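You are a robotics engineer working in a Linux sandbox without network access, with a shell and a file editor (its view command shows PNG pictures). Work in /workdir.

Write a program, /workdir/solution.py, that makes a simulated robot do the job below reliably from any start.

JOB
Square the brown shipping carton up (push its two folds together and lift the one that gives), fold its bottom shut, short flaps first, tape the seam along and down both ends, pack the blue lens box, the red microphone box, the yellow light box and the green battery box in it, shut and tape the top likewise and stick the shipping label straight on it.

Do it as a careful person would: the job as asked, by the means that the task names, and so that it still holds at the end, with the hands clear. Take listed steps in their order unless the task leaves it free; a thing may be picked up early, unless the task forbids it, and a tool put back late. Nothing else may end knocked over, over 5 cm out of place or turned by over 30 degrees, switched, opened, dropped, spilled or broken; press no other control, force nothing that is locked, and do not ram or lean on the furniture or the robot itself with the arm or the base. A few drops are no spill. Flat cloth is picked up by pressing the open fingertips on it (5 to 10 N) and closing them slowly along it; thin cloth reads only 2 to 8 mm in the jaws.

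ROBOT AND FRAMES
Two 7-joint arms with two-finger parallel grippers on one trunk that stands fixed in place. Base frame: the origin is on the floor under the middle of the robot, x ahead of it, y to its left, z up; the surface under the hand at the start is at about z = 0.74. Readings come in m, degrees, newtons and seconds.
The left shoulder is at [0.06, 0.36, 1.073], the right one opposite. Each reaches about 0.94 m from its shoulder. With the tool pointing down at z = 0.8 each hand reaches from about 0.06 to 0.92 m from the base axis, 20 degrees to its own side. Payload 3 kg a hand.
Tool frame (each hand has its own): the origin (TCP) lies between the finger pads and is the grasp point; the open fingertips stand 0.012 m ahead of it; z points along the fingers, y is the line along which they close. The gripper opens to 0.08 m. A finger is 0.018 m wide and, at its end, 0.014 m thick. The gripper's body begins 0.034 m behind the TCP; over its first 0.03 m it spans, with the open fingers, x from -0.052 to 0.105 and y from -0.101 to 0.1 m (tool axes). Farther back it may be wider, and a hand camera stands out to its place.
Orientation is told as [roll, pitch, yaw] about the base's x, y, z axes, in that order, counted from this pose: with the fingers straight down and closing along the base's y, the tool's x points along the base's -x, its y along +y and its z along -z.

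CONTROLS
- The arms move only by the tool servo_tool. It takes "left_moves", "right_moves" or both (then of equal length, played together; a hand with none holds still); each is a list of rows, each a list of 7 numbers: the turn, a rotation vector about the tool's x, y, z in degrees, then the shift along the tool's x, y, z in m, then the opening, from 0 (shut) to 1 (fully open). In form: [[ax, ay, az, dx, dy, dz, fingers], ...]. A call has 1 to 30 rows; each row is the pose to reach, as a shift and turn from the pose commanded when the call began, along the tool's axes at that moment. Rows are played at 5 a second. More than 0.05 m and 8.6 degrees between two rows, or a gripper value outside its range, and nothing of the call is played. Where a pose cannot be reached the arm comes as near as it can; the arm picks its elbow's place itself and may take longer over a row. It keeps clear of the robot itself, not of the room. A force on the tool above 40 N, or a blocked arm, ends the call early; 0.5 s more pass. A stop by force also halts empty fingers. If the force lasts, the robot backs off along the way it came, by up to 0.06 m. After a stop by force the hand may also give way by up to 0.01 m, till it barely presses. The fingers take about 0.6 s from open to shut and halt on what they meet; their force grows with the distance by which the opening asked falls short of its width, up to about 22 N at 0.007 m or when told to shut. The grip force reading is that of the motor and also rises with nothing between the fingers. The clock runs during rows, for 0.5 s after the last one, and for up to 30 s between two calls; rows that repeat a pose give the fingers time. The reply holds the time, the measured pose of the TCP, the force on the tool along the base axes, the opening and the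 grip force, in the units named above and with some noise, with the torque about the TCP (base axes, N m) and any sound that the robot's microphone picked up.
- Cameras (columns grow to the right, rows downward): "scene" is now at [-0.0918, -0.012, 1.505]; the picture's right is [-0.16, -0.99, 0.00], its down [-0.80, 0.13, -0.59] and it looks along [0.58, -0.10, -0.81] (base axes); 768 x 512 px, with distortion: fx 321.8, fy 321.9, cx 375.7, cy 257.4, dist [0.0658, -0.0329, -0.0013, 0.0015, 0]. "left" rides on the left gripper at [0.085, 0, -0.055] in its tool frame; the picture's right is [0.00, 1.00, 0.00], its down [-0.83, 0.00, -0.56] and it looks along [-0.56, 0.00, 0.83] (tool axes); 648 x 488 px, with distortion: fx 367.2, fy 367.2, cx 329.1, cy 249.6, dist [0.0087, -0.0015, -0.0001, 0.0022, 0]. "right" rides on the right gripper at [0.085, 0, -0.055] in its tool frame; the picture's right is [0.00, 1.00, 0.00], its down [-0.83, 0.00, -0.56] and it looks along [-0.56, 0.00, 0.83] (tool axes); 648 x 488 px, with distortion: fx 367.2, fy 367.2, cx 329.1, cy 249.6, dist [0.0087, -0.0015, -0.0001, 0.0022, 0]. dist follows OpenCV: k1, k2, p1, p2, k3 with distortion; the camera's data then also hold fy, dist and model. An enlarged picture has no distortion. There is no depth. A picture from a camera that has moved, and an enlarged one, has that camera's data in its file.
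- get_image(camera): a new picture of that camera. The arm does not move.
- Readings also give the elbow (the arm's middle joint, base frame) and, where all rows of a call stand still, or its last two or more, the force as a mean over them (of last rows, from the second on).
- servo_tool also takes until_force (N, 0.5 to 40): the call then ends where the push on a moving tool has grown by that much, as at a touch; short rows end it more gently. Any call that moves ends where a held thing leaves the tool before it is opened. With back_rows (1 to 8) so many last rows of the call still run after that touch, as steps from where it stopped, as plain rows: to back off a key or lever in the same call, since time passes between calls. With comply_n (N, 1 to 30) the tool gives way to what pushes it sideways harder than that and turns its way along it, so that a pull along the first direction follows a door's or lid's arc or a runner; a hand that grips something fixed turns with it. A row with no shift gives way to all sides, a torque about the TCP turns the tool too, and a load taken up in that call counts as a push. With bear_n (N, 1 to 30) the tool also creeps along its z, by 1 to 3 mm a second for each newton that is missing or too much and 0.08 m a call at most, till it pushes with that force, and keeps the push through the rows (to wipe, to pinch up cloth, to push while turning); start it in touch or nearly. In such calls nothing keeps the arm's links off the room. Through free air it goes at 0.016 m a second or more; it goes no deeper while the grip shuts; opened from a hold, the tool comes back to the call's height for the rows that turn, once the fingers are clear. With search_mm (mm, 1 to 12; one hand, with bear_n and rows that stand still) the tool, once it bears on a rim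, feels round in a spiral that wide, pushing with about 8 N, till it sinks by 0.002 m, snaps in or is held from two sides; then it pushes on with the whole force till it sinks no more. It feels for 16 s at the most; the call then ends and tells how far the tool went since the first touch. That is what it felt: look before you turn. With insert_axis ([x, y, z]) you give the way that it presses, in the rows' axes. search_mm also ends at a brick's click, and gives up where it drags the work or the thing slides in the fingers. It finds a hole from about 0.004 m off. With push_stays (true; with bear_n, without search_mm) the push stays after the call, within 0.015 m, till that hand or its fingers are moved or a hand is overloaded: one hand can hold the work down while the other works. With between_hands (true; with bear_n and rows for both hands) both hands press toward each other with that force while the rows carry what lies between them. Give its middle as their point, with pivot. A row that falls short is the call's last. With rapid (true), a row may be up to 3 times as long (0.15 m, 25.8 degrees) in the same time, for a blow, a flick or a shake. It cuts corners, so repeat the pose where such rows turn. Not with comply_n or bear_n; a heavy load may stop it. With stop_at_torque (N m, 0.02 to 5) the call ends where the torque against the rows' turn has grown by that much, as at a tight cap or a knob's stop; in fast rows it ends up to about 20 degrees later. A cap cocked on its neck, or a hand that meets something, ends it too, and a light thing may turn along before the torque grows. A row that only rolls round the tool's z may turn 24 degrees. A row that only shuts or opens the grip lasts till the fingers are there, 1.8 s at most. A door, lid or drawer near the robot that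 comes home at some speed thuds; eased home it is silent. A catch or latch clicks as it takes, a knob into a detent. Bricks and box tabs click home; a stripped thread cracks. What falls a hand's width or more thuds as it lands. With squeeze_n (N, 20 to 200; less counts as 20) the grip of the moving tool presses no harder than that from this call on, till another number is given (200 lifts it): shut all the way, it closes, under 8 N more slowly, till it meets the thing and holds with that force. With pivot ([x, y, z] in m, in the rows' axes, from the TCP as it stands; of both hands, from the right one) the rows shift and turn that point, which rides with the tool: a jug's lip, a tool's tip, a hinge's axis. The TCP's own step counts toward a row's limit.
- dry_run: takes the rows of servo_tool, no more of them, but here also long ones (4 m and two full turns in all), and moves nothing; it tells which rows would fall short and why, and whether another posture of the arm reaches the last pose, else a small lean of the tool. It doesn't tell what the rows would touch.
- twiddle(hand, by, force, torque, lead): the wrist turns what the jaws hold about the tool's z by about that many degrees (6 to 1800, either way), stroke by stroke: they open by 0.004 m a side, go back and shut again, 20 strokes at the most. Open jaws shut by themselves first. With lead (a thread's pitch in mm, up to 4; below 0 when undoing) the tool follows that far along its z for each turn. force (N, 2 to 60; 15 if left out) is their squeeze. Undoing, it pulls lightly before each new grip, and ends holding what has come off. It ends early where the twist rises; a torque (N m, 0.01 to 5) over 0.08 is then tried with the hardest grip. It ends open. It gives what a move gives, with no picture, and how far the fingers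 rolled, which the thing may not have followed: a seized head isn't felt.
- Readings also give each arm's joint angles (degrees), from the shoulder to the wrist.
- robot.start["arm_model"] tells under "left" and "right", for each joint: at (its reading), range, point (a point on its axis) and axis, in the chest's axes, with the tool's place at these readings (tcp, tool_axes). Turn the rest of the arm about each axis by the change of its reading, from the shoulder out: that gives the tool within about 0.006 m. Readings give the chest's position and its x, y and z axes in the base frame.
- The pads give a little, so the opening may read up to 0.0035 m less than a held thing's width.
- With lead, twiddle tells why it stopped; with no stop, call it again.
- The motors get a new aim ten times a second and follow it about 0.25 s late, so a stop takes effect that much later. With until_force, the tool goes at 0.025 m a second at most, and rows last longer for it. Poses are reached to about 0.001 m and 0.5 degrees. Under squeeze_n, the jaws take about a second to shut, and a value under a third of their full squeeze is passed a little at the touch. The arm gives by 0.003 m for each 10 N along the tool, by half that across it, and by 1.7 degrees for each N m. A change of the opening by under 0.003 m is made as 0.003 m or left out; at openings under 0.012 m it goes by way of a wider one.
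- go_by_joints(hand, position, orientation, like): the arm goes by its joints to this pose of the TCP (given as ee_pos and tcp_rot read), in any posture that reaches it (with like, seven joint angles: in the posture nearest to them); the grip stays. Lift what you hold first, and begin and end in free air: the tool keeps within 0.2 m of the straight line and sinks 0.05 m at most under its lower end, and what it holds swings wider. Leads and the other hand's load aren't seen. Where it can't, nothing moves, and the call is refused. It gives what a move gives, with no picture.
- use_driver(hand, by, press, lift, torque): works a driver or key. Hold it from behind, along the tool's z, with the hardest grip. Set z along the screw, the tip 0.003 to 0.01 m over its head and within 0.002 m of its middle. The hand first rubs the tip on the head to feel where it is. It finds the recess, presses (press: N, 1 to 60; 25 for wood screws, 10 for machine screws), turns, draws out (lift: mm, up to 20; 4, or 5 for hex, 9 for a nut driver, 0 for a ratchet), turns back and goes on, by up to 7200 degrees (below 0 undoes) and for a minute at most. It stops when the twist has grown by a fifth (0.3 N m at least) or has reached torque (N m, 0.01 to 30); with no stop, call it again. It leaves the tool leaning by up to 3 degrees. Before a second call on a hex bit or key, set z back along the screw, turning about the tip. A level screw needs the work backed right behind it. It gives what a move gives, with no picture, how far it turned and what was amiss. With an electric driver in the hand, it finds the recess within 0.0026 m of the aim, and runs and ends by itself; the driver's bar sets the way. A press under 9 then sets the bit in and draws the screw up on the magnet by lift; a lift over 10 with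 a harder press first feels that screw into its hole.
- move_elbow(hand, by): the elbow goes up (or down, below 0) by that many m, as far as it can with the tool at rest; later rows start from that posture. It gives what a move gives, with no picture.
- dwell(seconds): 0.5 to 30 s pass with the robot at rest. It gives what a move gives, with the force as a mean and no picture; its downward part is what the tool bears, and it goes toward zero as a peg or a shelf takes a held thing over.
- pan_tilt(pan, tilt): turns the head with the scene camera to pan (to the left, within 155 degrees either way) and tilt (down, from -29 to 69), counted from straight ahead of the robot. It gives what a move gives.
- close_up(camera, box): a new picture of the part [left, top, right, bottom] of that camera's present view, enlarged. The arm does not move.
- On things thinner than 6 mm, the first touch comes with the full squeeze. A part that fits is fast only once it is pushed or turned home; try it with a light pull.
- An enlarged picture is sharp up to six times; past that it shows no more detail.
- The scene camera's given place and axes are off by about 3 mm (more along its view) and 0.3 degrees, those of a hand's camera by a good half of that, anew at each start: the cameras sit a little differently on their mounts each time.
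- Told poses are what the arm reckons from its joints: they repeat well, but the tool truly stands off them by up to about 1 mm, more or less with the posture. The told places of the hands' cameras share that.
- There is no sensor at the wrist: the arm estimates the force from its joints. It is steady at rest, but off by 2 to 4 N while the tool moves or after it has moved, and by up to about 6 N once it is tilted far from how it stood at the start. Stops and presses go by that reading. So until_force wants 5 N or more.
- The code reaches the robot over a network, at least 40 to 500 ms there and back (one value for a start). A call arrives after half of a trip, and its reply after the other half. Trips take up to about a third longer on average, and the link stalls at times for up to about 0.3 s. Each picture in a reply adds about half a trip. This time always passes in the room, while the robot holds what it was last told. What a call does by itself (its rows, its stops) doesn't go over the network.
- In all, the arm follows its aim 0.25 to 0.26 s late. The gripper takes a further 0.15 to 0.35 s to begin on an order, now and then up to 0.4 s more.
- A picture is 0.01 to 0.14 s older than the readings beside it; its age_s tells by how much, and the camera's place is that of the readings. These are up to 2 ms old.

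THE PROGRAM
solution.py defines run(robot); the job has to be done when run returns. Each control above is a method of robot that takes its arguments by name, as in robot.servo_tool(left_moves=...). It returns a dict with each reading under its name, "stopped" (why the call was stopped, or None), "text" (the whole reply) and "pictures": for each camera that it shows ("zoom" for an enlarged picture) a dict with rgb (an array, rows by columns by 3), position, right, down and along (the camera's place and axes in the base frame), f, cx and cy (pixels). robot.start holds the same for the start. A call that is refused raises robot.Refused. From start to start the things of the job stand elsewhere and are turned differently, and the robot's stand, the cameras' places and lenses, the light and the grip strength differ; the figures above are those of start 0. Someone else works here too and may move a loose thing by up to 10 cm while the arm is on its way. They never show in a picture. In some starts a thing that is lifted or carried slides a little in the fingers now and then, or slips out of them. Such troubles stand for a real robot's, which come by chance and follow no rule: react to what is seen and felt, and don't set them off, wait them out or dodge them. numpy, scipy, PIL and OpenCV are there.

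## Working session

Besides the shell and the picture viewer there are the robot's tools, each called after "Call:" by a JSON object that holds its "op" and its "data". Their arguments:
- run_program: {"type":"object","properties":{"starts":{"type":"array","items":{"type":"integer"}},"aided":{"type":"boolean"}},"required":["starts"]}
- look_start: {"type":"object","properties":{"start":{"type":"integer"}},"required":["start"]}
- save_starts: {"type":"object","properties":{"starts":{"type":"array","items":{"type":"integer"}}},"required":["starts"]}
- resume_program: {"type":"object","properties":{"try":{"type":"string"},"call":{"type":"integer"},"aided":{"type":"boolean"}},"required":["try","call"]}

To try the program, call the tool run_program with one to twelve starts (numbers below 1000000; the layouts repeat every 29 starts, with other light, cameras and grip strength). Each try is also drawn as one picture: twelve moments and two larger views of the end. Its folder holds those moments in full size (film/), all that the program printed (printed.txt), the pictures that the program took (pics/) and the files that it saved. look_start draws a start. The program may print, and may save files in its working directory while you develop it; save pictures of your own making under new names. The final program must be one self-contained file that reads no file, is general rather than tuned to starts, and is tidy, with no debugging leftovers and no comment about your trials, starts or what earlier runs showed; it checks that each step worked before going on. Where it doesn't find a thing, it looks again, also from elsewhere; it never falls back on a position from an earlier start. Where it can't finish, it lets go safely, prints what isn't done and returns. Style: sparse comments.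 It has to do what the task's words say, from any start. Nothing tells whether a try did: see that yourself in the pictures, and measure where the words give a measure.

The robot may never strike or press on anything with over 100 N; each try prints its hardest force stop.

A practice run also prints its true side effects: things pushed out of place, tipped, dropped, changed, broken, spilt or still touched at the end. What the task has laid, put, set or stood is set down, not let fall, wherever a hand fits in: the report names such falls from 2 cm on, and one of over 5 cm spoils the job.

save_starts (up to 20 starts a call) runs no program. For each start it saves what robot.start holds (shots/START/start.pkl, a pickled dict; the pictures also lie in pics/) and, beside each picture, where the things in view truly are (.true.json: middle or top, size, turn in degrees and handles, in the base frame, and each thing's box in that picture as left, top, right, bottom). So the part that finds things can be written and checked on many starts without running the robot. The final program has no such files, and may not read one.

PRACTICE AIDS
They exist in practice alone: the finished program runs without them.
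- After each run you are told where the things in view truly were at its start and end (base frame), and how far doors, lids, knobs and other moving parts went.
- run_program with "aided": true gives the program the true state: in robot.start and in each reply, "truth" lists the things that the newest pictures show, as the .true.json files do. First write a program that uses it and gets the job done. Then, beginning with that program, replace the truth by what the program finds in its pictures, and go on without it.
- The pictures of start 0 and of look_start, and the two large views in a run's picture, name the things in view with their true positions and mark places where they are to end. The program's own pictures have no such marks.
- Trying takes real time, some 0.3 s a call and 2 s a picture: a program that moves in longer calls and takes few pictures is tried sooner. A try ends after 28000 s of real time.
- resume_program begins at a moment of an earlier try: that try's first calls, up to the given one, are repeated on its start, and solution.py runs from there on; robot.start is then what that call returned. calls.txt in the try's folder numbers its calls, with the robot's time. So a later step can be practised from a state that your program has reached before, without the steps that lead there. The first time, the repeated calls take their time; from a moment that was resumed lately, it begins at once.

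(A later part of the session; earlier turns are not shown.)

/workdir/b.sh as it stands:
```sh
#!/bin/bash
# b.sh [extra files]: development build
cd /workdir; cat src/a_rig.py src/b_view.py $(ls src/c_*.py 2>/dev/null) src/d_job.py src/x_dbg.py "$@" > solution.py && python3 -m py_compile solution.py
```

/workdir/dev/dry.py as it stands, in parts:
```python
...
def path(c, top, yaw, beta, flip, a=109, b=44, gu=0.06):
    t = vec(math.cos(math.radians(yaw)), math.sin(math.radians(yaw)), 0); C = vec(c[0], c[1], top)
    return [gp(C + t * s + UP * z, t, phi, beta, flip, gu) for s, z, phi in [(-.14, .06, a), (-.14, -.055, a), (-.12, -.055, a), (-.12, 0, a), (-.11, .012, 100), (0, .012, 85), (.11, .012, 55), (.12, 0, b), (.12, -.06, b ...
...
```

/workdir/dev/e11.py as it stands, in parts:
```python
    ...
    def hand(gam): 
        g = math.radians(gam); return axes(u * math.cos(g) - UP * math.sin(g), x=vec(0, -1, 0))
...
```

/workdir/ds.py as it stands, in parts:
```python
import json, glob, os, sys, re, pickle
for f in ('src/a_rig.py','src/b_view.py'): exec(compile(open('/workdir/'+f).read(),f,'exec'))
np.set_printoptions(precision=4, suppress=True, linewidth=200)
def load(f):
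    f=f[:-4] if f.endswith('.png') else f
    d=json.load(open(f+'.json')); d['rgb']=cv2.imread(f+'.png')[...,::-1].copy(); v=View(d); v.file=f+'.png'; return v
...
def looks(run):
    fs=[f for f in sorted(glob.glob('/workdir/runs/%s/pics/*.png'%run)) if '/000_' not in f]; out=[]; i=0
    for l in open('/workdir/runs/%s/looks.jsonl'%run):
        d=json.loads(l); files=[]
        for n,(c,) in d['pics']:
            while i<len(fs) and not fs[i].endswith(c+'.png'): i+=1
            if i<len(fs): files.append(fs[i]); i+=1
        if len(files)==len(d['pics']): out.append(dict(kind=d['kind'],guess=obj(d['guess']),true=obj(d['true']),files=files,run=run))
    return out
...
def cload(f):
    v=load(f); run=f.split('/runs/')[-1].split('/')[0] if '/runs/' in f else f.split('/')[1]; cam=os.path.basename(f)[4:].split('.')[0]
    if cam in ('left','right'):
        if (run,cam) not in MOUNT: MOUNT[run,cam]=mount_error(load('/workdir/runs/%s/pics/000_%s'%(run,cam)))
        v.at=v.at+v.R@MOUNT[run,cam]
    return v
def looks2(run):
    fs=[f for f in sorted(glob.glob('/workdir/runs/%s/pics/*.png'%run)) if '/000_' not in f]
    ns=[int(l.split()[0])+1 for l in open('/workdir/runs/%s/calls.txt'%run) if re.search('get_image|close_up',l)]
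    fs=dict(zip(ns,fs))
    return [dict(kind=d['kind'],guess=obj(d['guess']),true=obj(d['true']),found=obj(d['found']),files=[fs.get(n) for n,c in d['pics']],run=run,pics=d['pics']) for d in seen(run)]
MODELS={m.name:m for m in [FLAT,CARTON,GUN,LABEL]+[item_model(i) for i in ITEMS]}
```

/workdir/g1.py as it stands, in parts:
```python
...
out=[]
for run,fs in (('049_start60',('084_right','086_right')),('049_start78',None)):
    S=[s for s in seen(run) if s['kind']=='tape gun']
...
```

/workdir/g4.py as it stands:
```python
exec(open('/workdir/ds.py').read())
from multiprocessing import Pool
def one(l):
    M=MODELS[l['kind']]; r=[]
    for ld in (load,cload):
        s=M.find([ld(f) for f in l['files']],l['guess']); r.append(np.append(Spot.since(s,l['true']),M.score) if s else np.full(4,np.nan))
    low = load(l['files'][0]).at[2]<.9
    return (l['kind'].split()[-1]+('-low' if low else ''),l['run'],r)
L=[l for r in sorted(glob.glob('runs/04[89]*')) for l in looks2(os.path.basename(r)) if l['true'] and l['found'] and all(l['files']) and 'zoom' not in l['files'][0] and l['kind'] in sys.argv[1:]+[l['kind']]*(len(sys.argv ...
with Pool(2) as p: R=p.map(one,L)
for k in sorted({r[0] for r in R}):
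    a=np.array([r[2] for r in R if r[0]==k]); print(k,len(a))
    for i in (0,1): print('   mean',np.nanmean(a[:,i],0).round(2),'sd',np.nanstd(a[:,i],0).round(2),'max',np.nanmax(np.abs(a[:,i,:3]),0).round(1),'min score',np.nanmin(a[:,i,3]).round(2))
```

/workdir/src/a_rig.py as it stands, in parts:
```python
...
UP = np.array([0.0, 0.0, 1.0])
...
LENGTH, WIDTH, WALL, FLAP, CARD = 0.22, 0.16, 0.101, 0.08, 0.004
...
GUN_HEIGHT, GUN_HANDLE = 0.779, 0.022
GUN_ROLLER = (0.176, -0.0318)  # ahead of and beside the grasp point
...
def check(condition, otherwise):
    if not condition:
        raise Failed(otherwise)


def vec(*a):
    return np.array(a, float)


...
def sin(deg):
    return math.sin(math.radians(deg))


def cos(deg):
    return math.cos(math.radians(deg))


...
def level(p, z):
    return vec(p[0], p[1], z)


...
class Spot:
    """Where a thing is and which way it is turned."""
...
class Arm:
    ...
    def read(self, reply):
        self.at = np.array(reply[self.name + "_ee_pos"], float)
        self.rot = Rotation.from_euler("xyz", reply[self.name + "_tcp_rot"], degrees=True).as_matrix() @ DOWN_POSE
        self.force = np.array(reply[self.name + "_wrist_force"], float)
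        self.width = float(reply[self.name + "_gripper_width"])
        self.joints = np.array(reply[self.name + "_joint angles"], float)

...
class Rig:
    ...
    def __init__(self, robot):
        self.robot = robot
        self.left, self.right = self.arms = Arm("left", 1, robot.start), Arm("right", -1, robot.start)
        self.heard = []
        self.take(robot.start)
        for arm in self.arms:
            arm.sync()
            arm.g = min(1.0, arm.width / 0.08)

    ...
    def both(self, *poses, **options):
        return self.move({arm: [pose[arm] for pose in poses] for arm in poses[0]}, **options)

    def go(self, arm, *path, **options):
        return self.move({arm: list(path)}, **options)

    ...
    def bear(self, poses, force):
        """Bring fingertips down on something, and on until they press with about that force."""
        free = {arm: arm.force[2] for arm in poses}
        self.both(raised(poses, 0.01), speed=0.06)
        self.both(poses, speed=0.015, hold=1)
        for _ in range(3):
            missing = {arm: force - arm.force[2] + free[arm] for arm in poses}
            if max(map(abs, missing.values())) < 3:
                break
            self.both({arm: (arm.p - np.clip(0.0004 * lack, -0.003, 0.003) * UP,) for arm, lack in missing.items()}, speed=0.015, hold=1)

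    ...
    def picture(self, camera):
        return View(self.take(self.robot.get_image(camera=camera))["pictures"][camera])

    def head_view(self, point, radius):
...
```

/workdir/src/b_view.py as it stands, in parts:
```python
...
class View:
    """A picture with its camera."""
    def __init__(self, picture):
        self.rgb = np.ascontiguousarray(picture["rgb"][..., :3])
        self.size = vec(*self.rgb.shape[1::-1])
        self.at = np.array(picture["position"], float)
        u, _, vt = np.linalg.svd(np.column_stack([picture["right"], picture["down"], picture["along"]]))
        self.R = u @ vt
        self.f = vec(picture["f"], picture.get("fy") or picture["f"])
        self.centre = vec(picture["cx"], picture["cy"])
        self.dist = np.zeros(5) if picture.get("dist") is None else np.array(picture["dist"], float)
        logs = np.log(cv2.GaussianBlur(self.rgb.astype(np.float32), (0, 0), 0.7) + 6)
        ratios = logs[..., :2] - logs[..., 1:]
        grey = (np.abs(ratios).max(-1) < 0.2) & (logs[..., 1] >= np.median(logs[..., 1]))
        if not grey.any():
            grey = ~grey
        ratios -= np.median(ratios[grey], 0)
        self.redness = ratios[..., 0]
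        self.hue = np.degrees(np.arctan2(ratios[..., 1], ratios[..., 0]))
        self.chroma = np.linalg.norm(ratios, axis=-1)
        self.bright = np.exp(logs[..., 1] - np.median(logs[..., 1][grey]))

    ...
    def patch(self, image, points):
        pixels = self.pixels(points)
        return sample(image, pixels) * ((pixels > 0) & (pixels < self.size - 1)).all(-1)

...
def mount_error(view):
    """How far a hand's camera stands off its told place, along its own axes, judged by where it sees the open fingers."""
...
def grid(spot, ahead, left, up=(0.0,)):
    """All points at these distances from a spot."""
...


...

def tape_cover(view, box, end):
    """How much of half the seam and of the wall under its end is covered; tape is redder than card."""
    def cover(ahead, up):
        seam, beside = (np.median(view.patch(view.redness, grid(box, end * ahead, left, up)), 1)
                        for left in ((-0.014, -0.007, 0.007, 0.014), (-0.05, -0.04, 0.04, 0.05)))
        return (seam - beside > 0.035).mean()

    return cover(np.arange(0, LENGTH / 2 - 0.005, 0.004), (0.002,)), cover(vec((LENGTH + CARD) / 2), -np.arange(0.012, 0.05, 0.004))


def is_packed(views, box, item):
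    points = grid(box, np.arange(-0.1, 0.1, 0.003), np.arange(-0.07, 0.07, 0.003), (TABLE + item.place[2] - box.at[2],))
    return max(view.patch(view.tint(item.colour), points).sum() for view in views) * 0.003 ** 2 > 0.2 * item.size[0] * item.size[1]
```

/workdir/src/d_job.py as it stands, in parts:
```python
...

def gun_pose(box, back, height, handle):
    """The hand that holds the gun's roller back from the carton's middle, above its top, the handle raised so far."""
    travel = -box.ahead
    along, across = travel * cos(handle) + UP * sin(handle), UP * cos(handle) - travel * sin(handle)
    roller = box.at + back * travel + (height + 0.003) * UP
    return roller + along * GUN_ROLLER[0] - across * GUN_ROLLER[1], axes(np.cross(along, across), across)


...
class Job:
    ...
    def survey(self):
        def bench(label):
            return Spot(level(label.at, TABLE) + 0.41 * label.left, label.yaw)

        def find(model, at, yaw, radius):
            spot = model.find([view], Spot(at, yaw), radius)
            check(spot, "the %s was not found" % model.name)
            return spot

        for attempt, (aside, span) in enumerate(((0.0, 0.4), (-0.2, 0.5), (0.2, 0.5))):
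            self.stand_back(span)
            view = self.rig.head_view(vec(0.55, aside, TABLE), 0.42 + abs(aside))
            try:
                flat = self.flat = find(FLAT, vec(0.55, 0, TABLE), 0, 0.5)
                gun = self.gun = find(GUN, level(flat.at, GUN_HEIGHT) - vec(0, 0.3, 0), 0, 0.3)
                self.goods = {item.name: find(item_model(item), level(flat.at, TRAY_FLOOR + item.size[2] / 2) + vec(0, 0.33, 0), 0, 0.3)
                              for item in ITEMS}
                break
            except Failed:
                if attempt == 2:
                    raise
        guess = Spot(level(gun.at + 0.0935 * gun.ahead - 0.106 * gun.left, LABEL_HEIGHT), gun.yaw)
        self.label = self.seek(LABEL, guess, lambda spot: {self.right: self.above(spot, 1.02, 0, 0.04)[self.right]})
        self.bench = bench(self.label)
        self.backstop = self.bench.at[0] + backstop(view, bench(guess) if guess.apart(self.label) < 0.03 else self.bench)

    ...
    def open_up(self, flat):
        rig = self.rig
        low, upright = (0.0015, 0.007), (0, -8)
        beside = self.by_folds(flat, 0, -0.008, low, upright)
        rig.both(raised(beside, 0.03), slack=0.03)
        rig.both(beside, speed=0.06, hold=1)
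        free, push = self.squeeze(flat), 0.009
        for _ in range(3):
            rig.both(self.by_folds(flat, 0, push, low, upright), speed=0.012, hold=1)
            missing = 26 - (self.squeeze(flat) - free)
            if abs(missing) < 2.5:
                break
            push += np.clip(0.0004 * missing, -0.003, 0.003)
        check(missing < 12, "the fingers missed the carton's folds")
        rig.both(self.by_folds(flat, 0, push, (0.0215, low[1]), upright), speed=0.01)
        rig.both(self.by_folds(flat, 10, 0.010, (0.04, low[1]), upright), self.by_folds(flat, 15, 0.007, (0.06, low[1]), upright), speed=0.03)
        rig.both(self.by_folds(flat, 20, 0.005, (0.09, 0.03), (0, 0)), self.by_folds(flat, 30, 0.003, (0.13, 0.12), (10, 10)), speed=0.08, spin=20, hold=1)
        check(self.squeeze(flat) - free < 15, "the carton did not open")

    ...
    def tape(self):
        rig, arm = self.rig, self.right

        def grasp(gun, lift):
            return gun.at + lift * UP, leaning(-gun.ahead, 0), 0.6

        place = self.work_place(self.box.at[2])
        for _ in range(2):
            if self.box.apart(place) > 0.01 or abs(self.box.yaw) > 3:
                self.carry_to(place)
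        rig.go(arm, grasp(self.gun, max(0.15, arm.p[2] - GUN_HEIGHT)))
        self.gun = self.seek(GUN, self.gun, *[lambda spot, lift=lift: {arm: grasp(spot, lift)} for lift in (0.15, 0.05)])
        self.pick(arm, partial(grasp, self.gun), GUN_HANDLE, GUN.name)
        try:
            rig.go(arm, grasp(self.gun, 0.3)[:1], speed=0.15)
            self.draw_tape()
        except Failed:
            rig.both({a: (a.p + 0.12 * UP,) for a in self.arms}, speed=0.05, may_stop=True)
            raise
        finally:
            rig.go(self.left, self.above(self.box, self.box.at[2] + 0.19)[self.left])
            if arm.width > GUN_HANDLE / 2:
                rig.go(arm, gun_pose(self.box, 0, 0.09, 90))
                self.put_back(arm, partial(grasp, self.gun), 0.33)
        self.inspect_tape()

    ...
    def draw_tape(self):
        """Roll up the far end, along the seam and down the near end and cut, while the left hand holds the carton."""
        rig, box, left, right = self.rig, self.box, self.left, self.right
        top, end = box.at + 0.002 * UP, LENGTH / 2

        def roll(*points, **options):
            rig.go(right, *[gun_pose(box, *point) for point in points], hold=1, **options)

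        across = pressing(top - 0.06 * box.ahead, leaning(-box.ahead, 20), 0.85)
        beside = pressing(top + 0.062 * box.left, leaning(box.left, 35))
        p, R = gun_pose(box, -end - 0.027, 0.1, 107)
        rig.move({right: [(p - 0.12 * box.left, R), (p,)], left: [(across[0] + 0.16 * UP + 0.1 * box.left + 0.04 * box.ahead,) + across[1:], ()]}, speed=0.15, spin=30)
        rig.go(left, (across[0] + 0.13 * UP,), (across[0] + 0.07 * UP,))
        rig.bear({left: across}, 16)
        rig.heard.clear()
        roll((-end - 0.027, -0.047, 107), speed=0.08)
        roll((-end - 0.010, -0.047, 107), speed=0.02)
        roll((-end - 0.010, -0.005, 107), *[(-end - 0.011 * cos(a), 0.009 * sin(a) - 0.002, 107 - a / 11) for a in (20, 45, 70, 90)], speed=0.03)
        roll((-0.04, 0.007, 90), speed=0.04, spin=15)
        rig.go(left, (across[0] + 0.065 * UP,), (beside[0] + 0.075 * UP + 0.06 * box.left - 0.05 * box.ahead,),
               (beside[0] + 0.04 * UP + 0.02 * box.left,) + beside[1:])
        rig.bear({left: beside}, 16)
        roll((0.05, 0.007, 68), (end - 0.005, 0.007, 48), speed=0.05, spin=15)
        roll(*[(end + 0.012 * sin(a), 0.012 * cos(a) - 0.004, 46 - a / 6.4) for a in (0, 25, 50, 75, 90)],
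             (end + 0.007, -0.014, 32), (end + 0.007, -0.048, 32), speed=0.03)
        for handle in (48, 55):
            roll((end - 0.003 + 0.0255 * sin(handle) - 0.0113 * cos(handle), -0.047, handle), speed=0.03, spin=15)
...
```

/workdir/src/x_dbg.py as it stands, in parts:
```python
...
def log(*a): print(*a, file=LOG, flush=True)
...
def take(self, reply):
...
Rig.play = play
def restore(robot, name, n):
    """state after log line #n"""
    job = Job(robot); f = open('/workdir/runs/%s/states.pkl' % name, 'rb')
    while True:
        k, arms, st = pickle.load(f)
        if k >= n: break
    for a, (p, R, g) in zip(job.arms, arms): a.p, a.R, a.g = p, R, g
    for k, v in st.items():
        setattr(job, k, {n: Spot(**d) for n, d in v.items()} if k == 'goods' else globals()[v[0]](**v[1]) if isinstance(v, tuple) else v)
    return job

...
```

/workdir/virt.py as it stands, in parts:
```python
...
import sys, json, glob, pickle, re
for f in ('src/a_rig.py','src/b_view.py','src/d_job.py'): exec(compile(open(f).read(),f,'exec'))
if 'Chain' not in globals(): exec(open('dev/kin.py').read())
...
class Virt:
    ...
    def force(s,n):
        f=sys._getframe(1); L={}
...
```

```bash
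cd /workdir && python3 - <<'E'
def sub(f,a,b):
    s=open(f).read(); assert s.count(a)==1,(f,a,s.count(a)); open(f,'w').write(s.replace(a,b))
A,B,D,X='src/a_rig.py','src/b_view.py','src/d_job.py','src/x_dbg.py'
sub(A,'''        self.heard = []
''','''        self.heard = []
        self.mounts = {}
''')
sub(A,'''        return View(self.take(self.robot.get_image(camera=camera))["pictures"][camera])
''','''        view = View(self.take(self.robot.get_image(camera=camera))["pictures"][camera])
        view.at += view.R @ self.mounts.get(camera, np.zeros(3))
        return view

    def calibrate(self):
        self.mounts = {}
        self.mounts = {arm.name: mount_error(self.picture(arm.name)) for arm in self.arms}
''')
sub(A,'''        for _ in range(3):
            missing = {arm: force - arm.force[2] + free[arm] for arm in poses}
            if max(map(abs, missing.values())) < 3:
                break
            self.both({arm: (arm.p - np.clip(0.0004 * lack, -0.003, 0.003) * UP,) for arm, lack in missing.items()}, speed=0.015, hold=1)
''','''        for last in (False, False, False, False, True):
            missing = {arm: force - arm.force[2] + free[arm] for arm in poses}
            if last or max(map(abs, missing.values())) < 3:
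                break
            self.both({arm: (arm.p - np.clip(0.0004 * lack, -0.004, 0.003) * UP,) for arm, lack in missing.items()}, speed=0.015, hold=1)
        check(max(missing.values()) < 0.6 * force, "there is nothing under the hand")
''')
sub(A,'"""Bring fingertips down on something, and on until they press with about that force."""','"""Come down on something, and on until the hands press with about that force."""')
sub(D,'''        guess = Spot(level(gun.at + 0.0935''','''        self.rig.calibrate()
        guess = Spot(level(gun.at + 0.0935''')
sub(D,'''def gun_pose(box, back, height, handle):''','''def gun_pose(box, back, height, handle, slid=0.0):''')
sub(D,"along * GUN_ROLLER[0] - across","along * (GUN_ROLLER[0] + slid) - across")
sub(D,'''        top, end = box.at + 0.002 * UP, LENGTH / 2

        def roll(*points, **options):
            rig.go(right, *[gun_pose(box, *point) for point in points], hold=1, **options)
''','''        top, end, slid = box.at + 0.002 * UP, LENGTH / 2, 0.0

        def roll(*points, **options):
            rig.go(right, *[gun_pose(box, *point, slid) for point in points], hold=1, **options)
            check(abs(right.width - GUN_HANDLE) < 0.004, "the tape gun is loose in the hand")
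''')
sub(D,'''        roll((-end - 0.010, -0.005, 107), *[(-end - 0.011 * cos(a), 0.009 * sin(a) - 0.002, 107 - a / 11) for a in (20, 45, 70, 90)], speed=0.03)
''','''        roll((-end - 0.010, -0.002, 107), (-end - 0.010, 0.010, 104), (-end - 0.002, 0.017, 101), (-end + 0.008, 0.017, 99), speed=0.03)
        landing = gun_pose(box, -end + 0.008, 0.007, 99)
        rig.bear({right: landing}, 8)
        slid = (right.p - landing[0])[2]
''')
sub(D,'''            rig.both({a: (a.p + 0.12 * UP,) for a in self.arms}, speed=0.05, may_stop=True)
''','''            for hand in (arm, self.left):
                rig.go(hand, (hand.p + 0.12 * UP,), speed=0.05, may_stop=True)
''')
sub(B,'''        self.redness = ratios[..., 0]
''','')
sub(B,'''        logs = np.log(cv2''','''        logs = self.logs = np.log(cv2''')
s=open(B).read(); i=s.index('def tape_cover'); j=s.index('def is_packed')
s=s[:i]+'''def tape_cover(view, box, end):
    """How much of half the seam, and of the wall under its end, differs in colour from the card beside it."""
    def cover(ahead, up):
        seam, beside = (np.median([view.patch(np.diff(view.logs)[..., i], grid(box, end * ahead, left, up)) for i in (0, 1)], 2)
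                        for left in ((-0.014, -0.007, 0.007, 0.014), (-0.05, -0.04, 0.04, 0.05)))
        return (np.linalg.norm(seam - beside, axis=0) > 0.05).mean()

    return cover(np.arange(0, LENGTH / 2 - 0.005, 0.004), (0.002,)), cover(vec((LENGTH + CARD) / 2), -np.arange(0.012, 0.05, 0.004))


'''+s[j:]
s=s.replace("logs = self.logs = np.log(cv2","logs = np.log(cv2").replace("np.diff(view.logs)[..., i]","view.ratios[..., i]").replace("        ratios -= np.median(ratios[grey], 0)\n","        ratios = self.ratios = ratios - np.median(ratios[grey], 0)\n")
open(B,'w').write(s)
sub(X,'''    for a, (p, R, g) in zip(job.arms, arms)''','''    for cam in ('left', 'right'):
        g = '/workdir/runs/%s/pics/000_%s' % (first or name, cam); d = json.load(open(g + '.json')); d['rgb'] = cv2.imread(g + '.png')[..., ::-1].copy(); job.rig.mounts[cam] = mount_error(View(d))
    for a, (p, R, g) in zip(job.arms, arms)''')
sub(X,'def restore(robot, name, n):','def restore(robot, name, n, first=None):')
E
cat > g5.py <<'E'
exec(open('/workdir/ds.py').read())
def prof(view,box,end,off=0):
    def cover(ahead, up):
        seam, beside = (np.median([view.patch(view.ratios[..., i], grid(box, end * ahead, left, up)) for i in (0, 1)], 2) for left in ((-0.014, -0.007, 0.007, 0.014) if not off else (.03,.033,.06,.065), (-0.05, -0.04, 0.04, 0.05)))
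        d=np.linalg.norm(seam - beside, axis=0); return np.percentile(d,[0,20,50,100]).round(2)
    return cover(np.arange(0, LENGTH / 2 - 0.005, 0.004), (0.002,)), cover(vec((LENGTH + CARD) / 2), -np.arange(0.012, 0.05, 0.004))
for run in ('048_start59','048_start76','049_start63','049_start78'):
    fs=sorted(glob.glob('/workdir/runs/%s/pics/*.png'%run)); L=looks2(run); used={f for l in L for f in l['files']}
    for l in L:
        if l['kind']=='carton' and l['found'] and min(l['found'].flaps)>80:
            i=fs.index(l['files'][-1])
            for f,end in zip(fs[i+1:i+3],(1,-1)):
                if f not in used and 'scene' not in f: v=cload(f); print(run,os.path.basename(f),*prof(v,l['found'],end),'| bare',*[p[2:] for p in prof(v,l['found'],end,1)])
E
python3 g5.py
```

```text
048_start59 129_left.png [0.13 0.16 0.24 0.32] [0.08 0.08 0.08 0.09] | bare [0.   0.01] [0.01 0.01]
048_start59 182_left.png [0.13 0.16 0.23 0.32] [0.08 0.08 0.08 0.09] | bare [0.   0.02] [0.   0.01]
048_start59 231_left.png [0.13 0.16 0.24 0.32] [0.08 0.08 0.08 0.1 ] | bare [0.   0.01] [0.   0.01]
048_start76 132_left.png [0.17 0.19 0.27 0.37] [0.07 0.08 0.08 0.1 ] | bare [0.01 0.01] [0.   0.01]
048_start76 184_left.png [0.17 0.2  0.28 0.38] [0.07 0.08 0.08 0.11] | bare [0.01 0.02] [0.01 0.01]
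048_start76 235_left.png [0.17 0.2  0.29 0.36] [0.08 0.08 0.08 0.11] | bare [0.01 0.01] [0.   0.01]
049_start63 186_left.png [0.16 0.18 0.28 0.36] [0.13 0.14 0.17 0.26] | bare [0.   0.01] [0.   0.01]
049_start63 189_right.png [0.06 0.08 0.11 0.14] [0.63 0.64 0.65 0.66] | bare [0.01 0.01] [0.01 0.01]
049_start63 239_left.png [0.15 0.18 0.28 0.37] [0.13 0.14 0.17 0.25] | bare [0.   0.01] [0.   0.01]
049_start63 242_right.png [0.06 0.08 0.11 0.14] [0.64 0.65 0.65 0.67] | bare [0.01 0.01] [0.   0.01]
049_start78 128_left.png [0.17 0.21 0.29 0.37] [0.07 0.07 0.08 0.09] | bare [0.01 0.02] [0.01 0.01]
049_start78 132_right.png [0.07 0.09 0.16 0.26] [0.22 0.23 0.24 0.29] | bare [0.01 0.02] [0.   0.01]
049_start78 312_left.png [0.15 0.18 0.24 0.32] [0.08 0.08 0.08 0.09] | bare [0.01 0.01] [0.01 0.02]
049_start78 315_right.png [0.07 0.09 0.18 0.26] [0.17 0.19 0.21 0.25] | bare [0.01 0.01] [0.   0.01]
```

```bash
cd /workdir && sed -i 's/axis=0) > 0.05).mean()/axis=0) > 0.04).mean()/' src/b_view.py && ./b.sh && grep -n "QUIET" solution.py | head
sed -n 1,60p virt.py | cut -c1-170
```

```text
1273:        if QUIET: robot.pan_tilt(pan=150, tilt=-25); robot.get_image(camera='scene')
1274:QUIET = False
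"""virt.py LAYOUT [run] : kinematic dry run of the job"""
import sys, json, glob, pickle, re
for f in ('src/a_rig.py','src/b_view.py','src/d_job.py'): exec(compile(open(f).read(),f,'exec'))
if 'Chain' not in globals(): exec(open('dev/kin.py').read())
np.set_printoptions(precision=3, suppress=True, linewidth=200)
def segd(a,b,c,d,n=9):
    t=np.linspace(0,1,n)[:,None]; return np.linalg.norm((a+(b-a)*t)[:,None]-(c+(d-c)*t)[None],axis=2).min()
def caps(C,q,side):
    at,R,p,s=C.forward(q); W=p[5]; ax=s[5]*side*-1
    fore=-s[4]*np.sign((W-p[3])@-s[4])
    e5=W-0.384*fore
    return dict(elbow=(p[2],p[3],.06),fore=(e5,W-.2*fore,.055),fore2=(W-.2*fore+.03*ax,W+.08*ax,.045),wrist=(W+.07*ax,W,.05),j7=(at-.26*R[:,2],at-.11*R[:,2],.048),
                hand=(at-.067*R[:,2]-.075*R[:,1],at-.067*R[:,2]+.075*R[:,1],.03),cam=(at-.065*R[:,2],at-.065*R[:,2]+.09*R[:,0],.02))
def gap(ch,q):
    A,B=caps(ch['left'],q['left'],1),caps(ch['right'],q['right'],-1)
    return min((segd(a[0],a[1],b[0],b[1])-a[2]-b[2],i+'-'+j) for i,a in A.items() for j,b in B.items())
class Virt:
    Refused=KeyError
    def __init__(s,i):
        d=s.d=pickle.load(open(f'shots/{i}/start.pkl','rb')); s.start=d
        s.ch={n:Chain(d['arm_model'][n],np.array(d['chest position']),d['chest axes']) for n in ('left','right')}
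        s.q={n:np.array(d[n+'_joint angles'],float) for n in s.ch}; s.cmd={n:s.ch[n].forward(s.q[n])[:2] for n in s.ch}; s.w={n:.08 for n in s.ch}
        s.start=dict(d,**s.reply()); s.rec=[]
    def where(s):
        f=sys._getframe(1)
        while f and not isinstance(f.f_locals.get('self'),Job): f=f.f_back
        g=f.f_back; 
        return '%s:%d'%(f.f_code.co_name,f.f_lineno)
    def force(s,n):
        f=sys._getframe(1); L={}
        while f: L.setdefault(f.f_code.co_name,f.f_locals); f=f.f_back
        if 'bear' in L: return [0,0,L['bear']['force']]
        if 'open_up' in L and 'push' in L['open_up']: return 26*L['open_up']['flat'].left*(1 if n=='left' else -1)
        return [0,0,0]
    def held(s,n):
        f=sys._getframe(1)
        while f and f.f_code.co_name!='pick': f=f.f_back
        return f.f_locals['width'] if f else s.w[n]
    def reply(s):
        r={'text':'heard: rip, snap','stopped':None,'pictures':{}}
        for n in s.ch:
            p,R=s.cmd[n]; r[n+'_ee_pos']=p; r[n+'_tcp_rot']=Rotation.from_matrix(R@DOWN_POSE).as_euler('xyz',degrees=True); r[n+'_wrist_force']=s.force(n)
            r[n+'_gripper_width']=s.w[n]; r[n+'_joint angles']=s.q[n]; r[n+'_elbow']=s.ch[n].forward(s.q[n])[2][3]
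        return r
    def track(s,n,p,R):
        C=s.ch[n]; q=s.q[n].copy()
        for i in range(40):
            at,rot,pts,sp=C.forward(q); e=np.concatenate([p-at,WROT*np.radians(rotvec(R@rot.T))])
            if np.linalg.norm(e)<2e-4: break
            J=np.vstack([np.cross(sp,at-pts).T,WROT*sp.T]); dq=J.T@np.linalg.solve(J@J.T+DAMP*np.eye(6),e)
            stuck=((q>C.high-1.5)&(dq>0))|((q<C.low+1.5)&(dq<0))
            if stuck.any(): J[:,stuck]=0; dq=J.T@np.linalg.solve(J@J.T+DAMP*np.eye(6),e)
            q=np.clip(q+np.degrees(dq)*min(1,.2/np.abs(dq).max()),C.low+1,C.high-1)
        jump=np.abs(q-s.q[n]).max(); s.q[n]=q; return np.linalg.norm(e),jump
    def servo_tool(s,left_moves=None,right_moves=None,**k):
        mv={n:m for n,m in (('left',left_moves),('right',right_moves)) if m}; base=dict(s.cmd); worst={n:(999,0) for n in s.ch}; g=(9,''); err=0; jump=0
        for i in range(len(next(iter(mv.values())))):
            for n,m in mv.items():
                p,R=base[n]; r=np.array(m[i]); new=(p+R@r[3:6],R@Rotation.from_rotvec(np.radians(r[:3])).as_matrix())
                assert np.linalg.norm(new[0]-s.cmd[n][0])<.0501 and np.linalg.norm(rotvec(new[1]@s.cmd[n][1].T))<8.61
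```

Call:
{"op": "run_program", "data": {"starts": [60,69,90,94], "aided": true}}

```text
start 60: the program ran to its end; ended at 642 s after 306 calls; force stops 0; side effects: none; picture: runs/050_start60/film.png
truly, at the start (base frame, m): brown shipping carton middle [0.672, 0.062, 0.742], turned -89.0 degrees; blue lens box middle [0.708, 0.387, 0.766], turned -86.0 degrees; brown shipping carton inside top [0.627, 0.061, 0.823], turned -89.0 degrees; red microphone box middle [0.682, 0.299, 0.76], turned -2.0 degrees; yellow light box middle [0.575, 0.389, 0.759], turned 3.0 degrees; green battery box middle [0.558, 0.299, 0.758], turned -5.0 degrees; shipping label middle [0.7, -0.397, 0.825], turned -90.0 degrees; shallow goods tray middle [0.63, 0.345, 0.747], turned -90.0 degrees; brown shipping carton back bottom flap middle [0.585, -0.1, 0.751], turned to 0.0 degrees (shut 90.0, open 0.0); brown shipping carton right bottom flap middle [0.589, -0.13, 0.745], turned to -0.0 degrees (shut 90.0, open 0.0); brown shipping carton front bottom flap middle [0.581, 0.06, 0.742], turned to 0.0 degrees (shut 90.0, open 0.0); brown shipping carton left bottom flap middle [0.584, 0.09, 0.748], turned to 0.0 degrees (shut 90.0, open 0.0); brown shipping carton back wall middle [0.676, -0.098, 0.751], turned to 178.0 degrees (shut 90.0, open 0.0); brown shipping carton left wall middle [0.671, 0.092, 0.748], turned to 2.0 degrees (shut 90.0, open 0.0); red tape gun middle [0.639, -0.273, 0.779], turned 0.0 degrees; brown shipping carton back top flap middle [0.767, -0.096, 0.751], turned to 0.0 degrees (shut 90.0, open 0.0)
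truly, at the end (base frame, m): brown shipping carton middle [0.537, 0.112, 0.792], turned 0.0 degrees; blue lens box middle [0.466, 0.044, 0.769], turned -3.0 degrees; brown shipping carton inside top [0.537, 0.03, 0.748], turned 0.0 degrees; red microphone box middle [0.544, 0.028, 0.759], turned -90.0 degrees; yellow light box middle [0.542, 0.06, 0.79], turned -90.0 degrees; green battery box middle [0.54, -0.009, 0.789], turned 0.0 degrees; shipping label middle [0.513, -0.011, 0.845], turned -90.0 degrees; brown shipping carton back top flap middle [0.54, -0.011, 0.843], turned to 90.2 degrees (shut 90.0, open 0.0); brown shipping carton front top flap middle [0.537, 0.071, 0.843], turned to 90.2 degrees (shut 90.0, open 0.0); brown shipping carton back wall middle [0.54, -0.052, 0.792], turned to 91.1 degrees (shut 90.0, open 0.0); brown shipping carton right top flap middle [0.61, 0.029, 0.839], turned to 89.9 degrees (shut 90.0, open 0.0); brown shipping carton left top flap middle [0.467, 0.031, 0.839], turned to 89.9 degrees (shut 90.0, open 0.0); red tape gun middle [0.64, -0.272, 0.779], turned 0.0 degrees; brown shipping carton right wall middle [0.65, 0.029, 0.792], turned to 88.9 degrees (shut 90.0, open 0.0); brown shipping carton back bottom flap middle [0.54, -0.011, 0.742], turned to 90.0 degrees (shut 90.0, open 0.0); brown shipping carton left wall middle [0.427, 0.03, 0.792], turned to 88.9 degrees (shut 90.0, open 0.0)
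truly, parts that move: brown shipping carton back bottom flap turns from 90 (shut) to 0 (open) degrees: 0 at the start, 0 to 90.4 on the way, 90 at the end; brown shipping carton right bottom flap turns from 90 (shut) to 0 (open) degrees: -0 at the start, -0 to 172 on the way, 89.7 at the end; brown shipping carton front bottom flap turns from 90 (shut) to 0 (open) degrees: 0 at the start, 0 to 90.4 on the way, 90 at the end; brown shipping carton left bottom flap turns from 90 (shut) to 0 (open) degrees: 0 at the start, 0 to 172 on the way, 89.7 at the end; brown shipping carton back wall turns from 90 (shut) to 0 (open) degrees: 178 at the start, 45 to 178 on the way, 91.1 at the end; brown shipping carton left wall turns from 90 (shut) to 0 (open) degrees: 2 at the start, 2 to 135 on the way, 88.9 at the end; brown shipping carton back top flap turns from 90 (shut) to 0 (open) degrees: 0 at the start, -83.8 to 90.3 on the way, 90.2 at the end; brown shipping carton right top flap turns from 90 (shut) to 0 (open) degrees: -0 at the start, -0 to 112.3 on the way, 89.9 at the end
The carton is packed, taped and labelled.

start 69: the program ran to its end; ended at 581 s after 299 calls; force stops 0; side effects: none; picture: runs/050_start69/film.png
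truly, at the start (base frame, m): brown shipping carton middle [0.458, 0.138, 0.742], turned -101.0 degrees; blue lens box middle [0.565, 0.414, 0.766], turned -87.0 degrees; brown shipping carton inside top [0.414, 0.147, 0.823], turned -101.0 degrees; red microphone box middle [0.538, 0.327, 0.76], turned -3.0 degrees; yellow light box middle [0.432, 0.418, 0.759], turned 2.0 degrees; green battery box middle [0.414, 0.328, 0.758], turned -6.0 degrees; shipping label middle [0.548, -0.37, 0.825], turned -91.0 degrees; brown shipping carton back top flap middle [0.518, -0.036, 0.751], turned to 0.0 degrees (shut 90.0, open 0.0); brown shipping carton back wall middle [0.428, -0.019, 0.751], turned to 178.0 degrees (shut 90.0, open 0.0); brown shipping carton back bottom flap middle [0.338, -0.002, 0.751], turned to 0.0 degrees (shut 90.0, open 0.0); brown shipping carton front top flap middle [0.548, 0.121, 0.742], turned to 0.0 degrees (shut 90.0, open 0.0); brown shipping carton left top flap middle [0.55, 0.152, 0.748], turned to 0.0 degrees (shut 90.0, open 0.0); brown shipping carton left wall middle [0.464, 0.168, 0.748], turned to 2.0 degrees (shut 90.0, open 0.0); shallow goods tray middle [0.487, 0.373, 0.747], turned -91.0 degrees; brown shipping carton front bottom flap middle [0.368, 0.155, 0.742], turned to 0.0 degrees (shut 90.0, open 0.0); brown shipping carton left bottom flap middle [0.378, 0.184, 0.748], turned to 0.0 degrees (shut 90.0, open 0.0)
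truly, at the end (base frame, m): brown shipping carton middle [0.523, 0.109, 0.792], turned -1.0 degrees; blue lens box middle [0.451, 0.041, 0.769], turned 177.0 degrees; brown shipping carton inside top [0.521, 0.027, 0.748], turned -1.0 degrees; red microphone box middle [0.528, 0.025, 0.759], turned -91.0 degrees; yellow light box middle [0.527, 0.059, 0.79], turned -91.0 degrees; green battery box middle [0.524, -0.013, 0.789], turned -1.0 degrees; shipping label middle [0.495, -0.012, 0.845], turned -92.0 degrees; brown shipping carton back top flap middle [0.524, -0.014, 0.843], turned to 90.2 degrees (shut 90.0, open 0.0); brown shipping carton front top flap middle [0.522, 0.068, 0.843], turned to 90.2 degrees (shut 90.0, open 0.0); brown shipping carton back wall middle [0.523, -0.055, 0.792], turned to 91.1 degrees (shut 90.0, open 0.0); red tape gun middle [0.492, -0.245, 0.779], turned -1.0 degrees; brown shipping carton right top flap middle [0.594, 0.025, 0.839], turned to 89.9 degrees (shut 90.0, open 0.0); brown shipping carton left top flap middle [0.452, 0.029, 0.839], turned to 89.9 degrees (shut 90.0, open 0.0); packing tool board middle [0.49, -0.307, 0.745], turned -91.0 degrees; brown shipping carton right wall middle [0.635, 0.025, 0.792], turned to 88.9 degrees (shut 90.0, open 0.0); label feeder middle [0.574, -0.37, 0.787], turned -91.0 degrees
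truly, parts that move: brown shipping carton back top flap turns from 90 (shut) to 0 (open) degrees: 0 at the start, -83.1 to 90.3 on the way, 90.2 at the end; brown shipping carton back wall turns from 90 (shut) to 0 (open) degrees: 178 at the start, 45 to 178 on the way, 91.1 at the end; brown shipping carton back bottom flap turns from 90 (shut) to 0 (open) degrees: 0 at the start, 0 to 90.4 on the way, 90 at the end; brown shipping carton front top flap turns from 90 (shut) to 0 (open) degrees: 0 at the start, -83.5 to 90.3 on the way, 90.2 at the end; brown shipping carton left top flap turns from 90 (shut) to 0 (open) degrees: 0 at the start, 0 to 105.4 on the way, 89.9 at the end; brown shipping carton left wall turns from 90 (shut) to 0 (open) degrees: 2 at the start, 2 to 135 on the way, 88.9 at the end; brown shipping carton front bottom flap turns from 90 (shut) to 0 (open) degrees: 0 at the start, 0 to 90.4 on the way, 90 at the end; brown shipping carton left bottom flap turns from 90 (shut) to 0 (open) degrees: 0 at the start, 0 to 172 on the way, 89.7 at the end
The carton is packed, taped and labelled.

start 90: the program ran to its end; ended at 428 s after 201 calls; force stops 0; side effects: none; picture: runs/050_start90/film.png
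truly, at the start (base frame, m): brown shipping carton middle [0.591, 0.013, 0.742], turned -89.0 degrees; blue lens box middle [0.676, 0.331, 0.766], turned -86.0 degrees; brown shipping carton inside top [0.547, 0.012, 0.823], turned -89.0 degrees; red microphone box middle [0.649, 0.243, 0.76], turned -2.0 degrees; yellow light box middle [0.543, 0.334, 0.759], turned 3.0 degrees; green battery box middle [0.525, 0.244, 0.758], turned -5.0 degrees; shipping label middle [0.662, -0.453, 0.825], turned -90.0 degrees; brown shipping carton back wall middle [0.593, -0.147, 0.751], turned to 178.0 degrees (shut 90.0, open 0.0); shallow goods tray middle [0.597, 0.29, 0.747], turned -90.0 degrees; brown shipping carton back top flap middle [0.684, -0.146, 0.751], turned to 0.0 degrees (shut 90.0, open 0.0); brown shipping carton back bottom flap middle [0.502, -0.148, 0.751], turned to 0.0 degrees (shut 90.0, open 0.0); red tape gun middle [0.602, -0.328, 0.779], turned 0.0 degrees; brown shipping carton left wall middle [0.591, 0.043, 0.748], turned to 2.0 degrees (shut 90.0, open 0.0); brown shipping carton front top flap middle [0.683, 0.014, 0.742], turned to 0.0 degrees (shut 90.0, open 0.0); brown shipping carton front bottom flap middle [0.5, 0.012, 0.742], turned to 0.0 degrees (shut 90.0, open 0.0); brown shipping carton left top flap middle [0.678, 0.044, 0.748], turned to 0.0 degrees (shut 90.0, open 0.0)
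truly, at the end (base frame, m): brown shipping carton middle [0.545, 0.111, 0.871], turned -180.0 degrees; blue lens box middle [0.676, 0.331, 0.766], turned -86.0 degrees; brown shipping carton inside top [0.545, 0.029, 0.916], turned -180.0 degrees; red microphone box middle [0.649, 0.243, 0.76], turned -2.0 degrees; yellow light box middle [0.543, 0.334, 0.759], turned 3.0 degrees; green battery box middle [0.525, 0.244, 0.758], turned -5.0 degrees; shipping label middle [0.662, -0.453, 0.825], turned -90.0 degrees; brown shipping carton front bottom flap middle [0.545, 0.07, 0.922], turned to 90.4 degrees (shut 90.0, open 0.0); brown shipping carton back bottom flap middle [0.539, -0.012, 0.922], turned to 90.3 degrees (shut 90.0, open 0.0); brown shipping carton back wall middle [0.539, -0.053, 0.871], turned to 92.4 degrees (shut 90.0, open 0.0); brown shipping carton left bottom flap middle [0.613, 0.031, 0.916], turned to 93.6 degrees (shut 90.0, open 0.0); brown shipping carton right bottom flap middle [0.471, 0.027, 0.917], turned to 92.2 degrees (shut 90.0, open 0.0); brown shipping carton left wall middle [0.654, 0.03, 0.871], turned to 87.6 degrees (shut 90.0, open 0.0); brown shipping carton right wall middle [0.43, 0.028, 0.871], turned to 87.6 degrees (shut 90.0, open 0.0); brown shipping carton front top flap middle [0.545, 0.111, 0.78], turned to 0.3 degrees (shut 90.0, open 0.0); brown shipping carton back top flap middle [0.539, -0.052, 0.78], turned to 1.1 degrees (shut 90.0, open 0.0)
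truly, parts that move: brown shipping carton back wall turns from 90 (shut) to 0 (open) degrees: 178 at the start, 45 to 178 on the way, 92.4 at the end; brown shipping carton back top flap turns from 90 (shut) to 0 (open) degrees: 0 at the start, 0 to 1.8 on the way, 1.1 at the end; brown shipping carton back bottom flap turns from 90 (shut) to 0 (open) degrees: 0 at the start, 0 to 90.4 on the way, 90.3 at the end; brown shipping carton left wall turns from 90 (shut) to 0 (open) degrees: 2 at the start, 2 to 135 on the way, 87.6 at the end; brown shipping carton front top flap turns from 90 (shut) to 0 (open) degrees: 0 at the start, -0.2 to 0.7 on the way, 0.3 at the end; brown shipping carton front bottom flap turns from 90 (shut) to 0 (open) degrees: 0 at the start, 0 to 90.4 on the way, 90.4 at the end; brown shipping carton left top flap turns from 90 (shut) to 0 (open) degrees: 0 at the start, 0 to 0.1 on the way, 0 at the end; brown shipping carton right wall turns from 90 (shut) to 0 (open) degrees: 2 at the start, 2 to 135 on the way, 87.6 at the end
failed: the tape is incomplete
failed: the tape is incomplete
failed: the tape is incomplete
Stopped: the tape is incomplete. Not done: taping the bottom, turning the carton over, opening the top, packing the blue lens box, packing the red microphone box, packing the yellow light box, packing the green battery box, folding the top shut, taping the top, laying the label on, pressing the label down.

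start 94: the program ran to its end; ended at 621 s after 313 calls; force stops 0; side effects: none; picture: runs/050_start94/film.png
truly, at the start (base frame, m): brown shipping carton middle [0.457, 0.182, 0.742], turned -81.0 degrees; blue lens box middle [0.558, 0.487, 0.766], turned -86.0 degrees; brown shipping carton inside top [0.413, 0.175, 0.823], turned -81.0 degrees; red microphone box middle [0.532, 0.399, 0.76], turned -2.0 degrees; yellow light box middle [0.425, 0.489, 0.759], turned 3.0 degrees; green battery box middle [0.408, 0.399, 0.758], turned -5.0 degrees; shipping label middle [0.55, -0.297, 0.825], turned -90.0 degrees; brown shipping carton back wall middle [0.481, 0.024, 0.751], turned to 178.0 degrees (shut 90.0, open 0.0); brown shipping carton back top flap middle [0.572, 0.038, 0.751], turned to 0.0 degrees (shut 90.0, open 0.0); brown shipping carton back bottom flap middle [0.391, 0.01, 0.751], turned to 0.0 degrees (shut 90.0, open 0.0); brown shipping carton left wall middle [0.453, 0.212, 0.748], turned to 2.0 degrees (shut 90.0, open 0.0); brown shipping carton front top flap middle [0.547, 0.196, 0.742], turned to 0.0 degrees (shut 90.0, open 0.0); brown shipping carton front bottom flap middle [0.367, 0.168, 0.742], turned to 0.0 degrees (shut 90.0, open 0.0); shallow goods tray middle [0.48, 0.445, 0.747], turned -90.0 degrees; brown shipping carton left top flap middle [0.539, 0.225, 0.748], turned to 0.0 degrees (shut 90.0, open 0.0); brown shipping carton left bottom flap middle [0.366, 0.198, 0.748], turned to 0.0 degrees (shut 90.0, open 0.0)
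truly, at the end (base frame, m): brown shipping carton middle [0.457, 0.154, 0.792], turned 0.0 degrees; blue lens box middle [0.385, 0.083, 0.769], turned 177.0 degrees; brown shipping carton inside top [0.457, 0.072, 0.748], turned 0.0 degrees; red microphone box middle [0.462, 0.07, 0.759], turned -90.0 degrees; yellow light box middle [0.46, 0.1, 0.79], turned -90.0 degrees; green battery box middle [0.458, 0.033, 0.789], turned 0.0 degrees; shipping label middle [0.432, 0.033, 0.845], turned -91.0 degrees; brown shipping carton back top flap middle [0.46, 0.031, 0.843], turned to 90.2 degrees (shut 90.0, open 0.0); brown shipping carton front top flap middle [0.457, 0.113, 0.843], turned to 90.2 degrees (shut 90.0, open 0.0); brown shipping carton back wall middle [0.46, -0.01, 0.792], turned to 91.3 degrees (shut 90.0, open 0.0); red tape gun middle [0.491, -0.174, 0.779], turned 0.0 degrees; brown shipping carton right top flap middle [0.53, 0.071, 0.839], turned to 89.9 degrees (shut 90.0, open 0.0); brown shipping carton left top flap middle [0.388, 0.073, 0.839], turned to 89.9 degrees (shut 90.0, open 0.0); packing tool board middle [0.49, -0.235, 0.745], turned -90.0 degrees; brown shipping carton right wall middle [0.571, 0.071, 0.792], turned to 88.7 degrees (shut 90.0, open 0.0); brown shipping carton left wall middle [0.347, 0.072, 0.792], turned to 88.7 degrees (shut 90.0, open 0.0)
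truly, parts that move: brown shipping carton back wall turns from 90 (shut) to 0 (open) degrees: 178 at the start, 45 to 178 on the way, 91.3 at the end; brown shipping carton back top flap turns from 90 (shut) to 0 (open) degrees: 0 at the start, -83 to 90.3 on the way, 90.2 at the end; brown shipping carton back bottom flap turns from 90 (shut) to 0 (open) degrees: 0 at the start, 0 to 90.4 on the way, 90 at the end; brown shipping carton left wall turns from 90 (shut) to 0 (open) degrees: 2 at the start, 2 to 135 on the way, 88.7 at the end; brown shipping carton front top flap turns from 90 (shut) to 0 (open) degrees: 0 at the start, -83.1 to 90.3 on the way, 90.2 at the end; brown shipping carton front bottom flap turns from 90 (shut) to 0 (open) degrees: 0 at the start, -0.4 to 90.4 on the way, 90 at the end; brown shipping carton left top flap turns from 90 (shut) to 0 (open) degrees: 0 at the start, 0 to 106.5 on the way, 89.9 at the end; brown shipping carton left bottom flap turns from 90 (shut) to 0 (open) degrees: 0 at the start, 0 to 172 on the way, 89.7 at the end
The carton is packed, taped and labelled.
```

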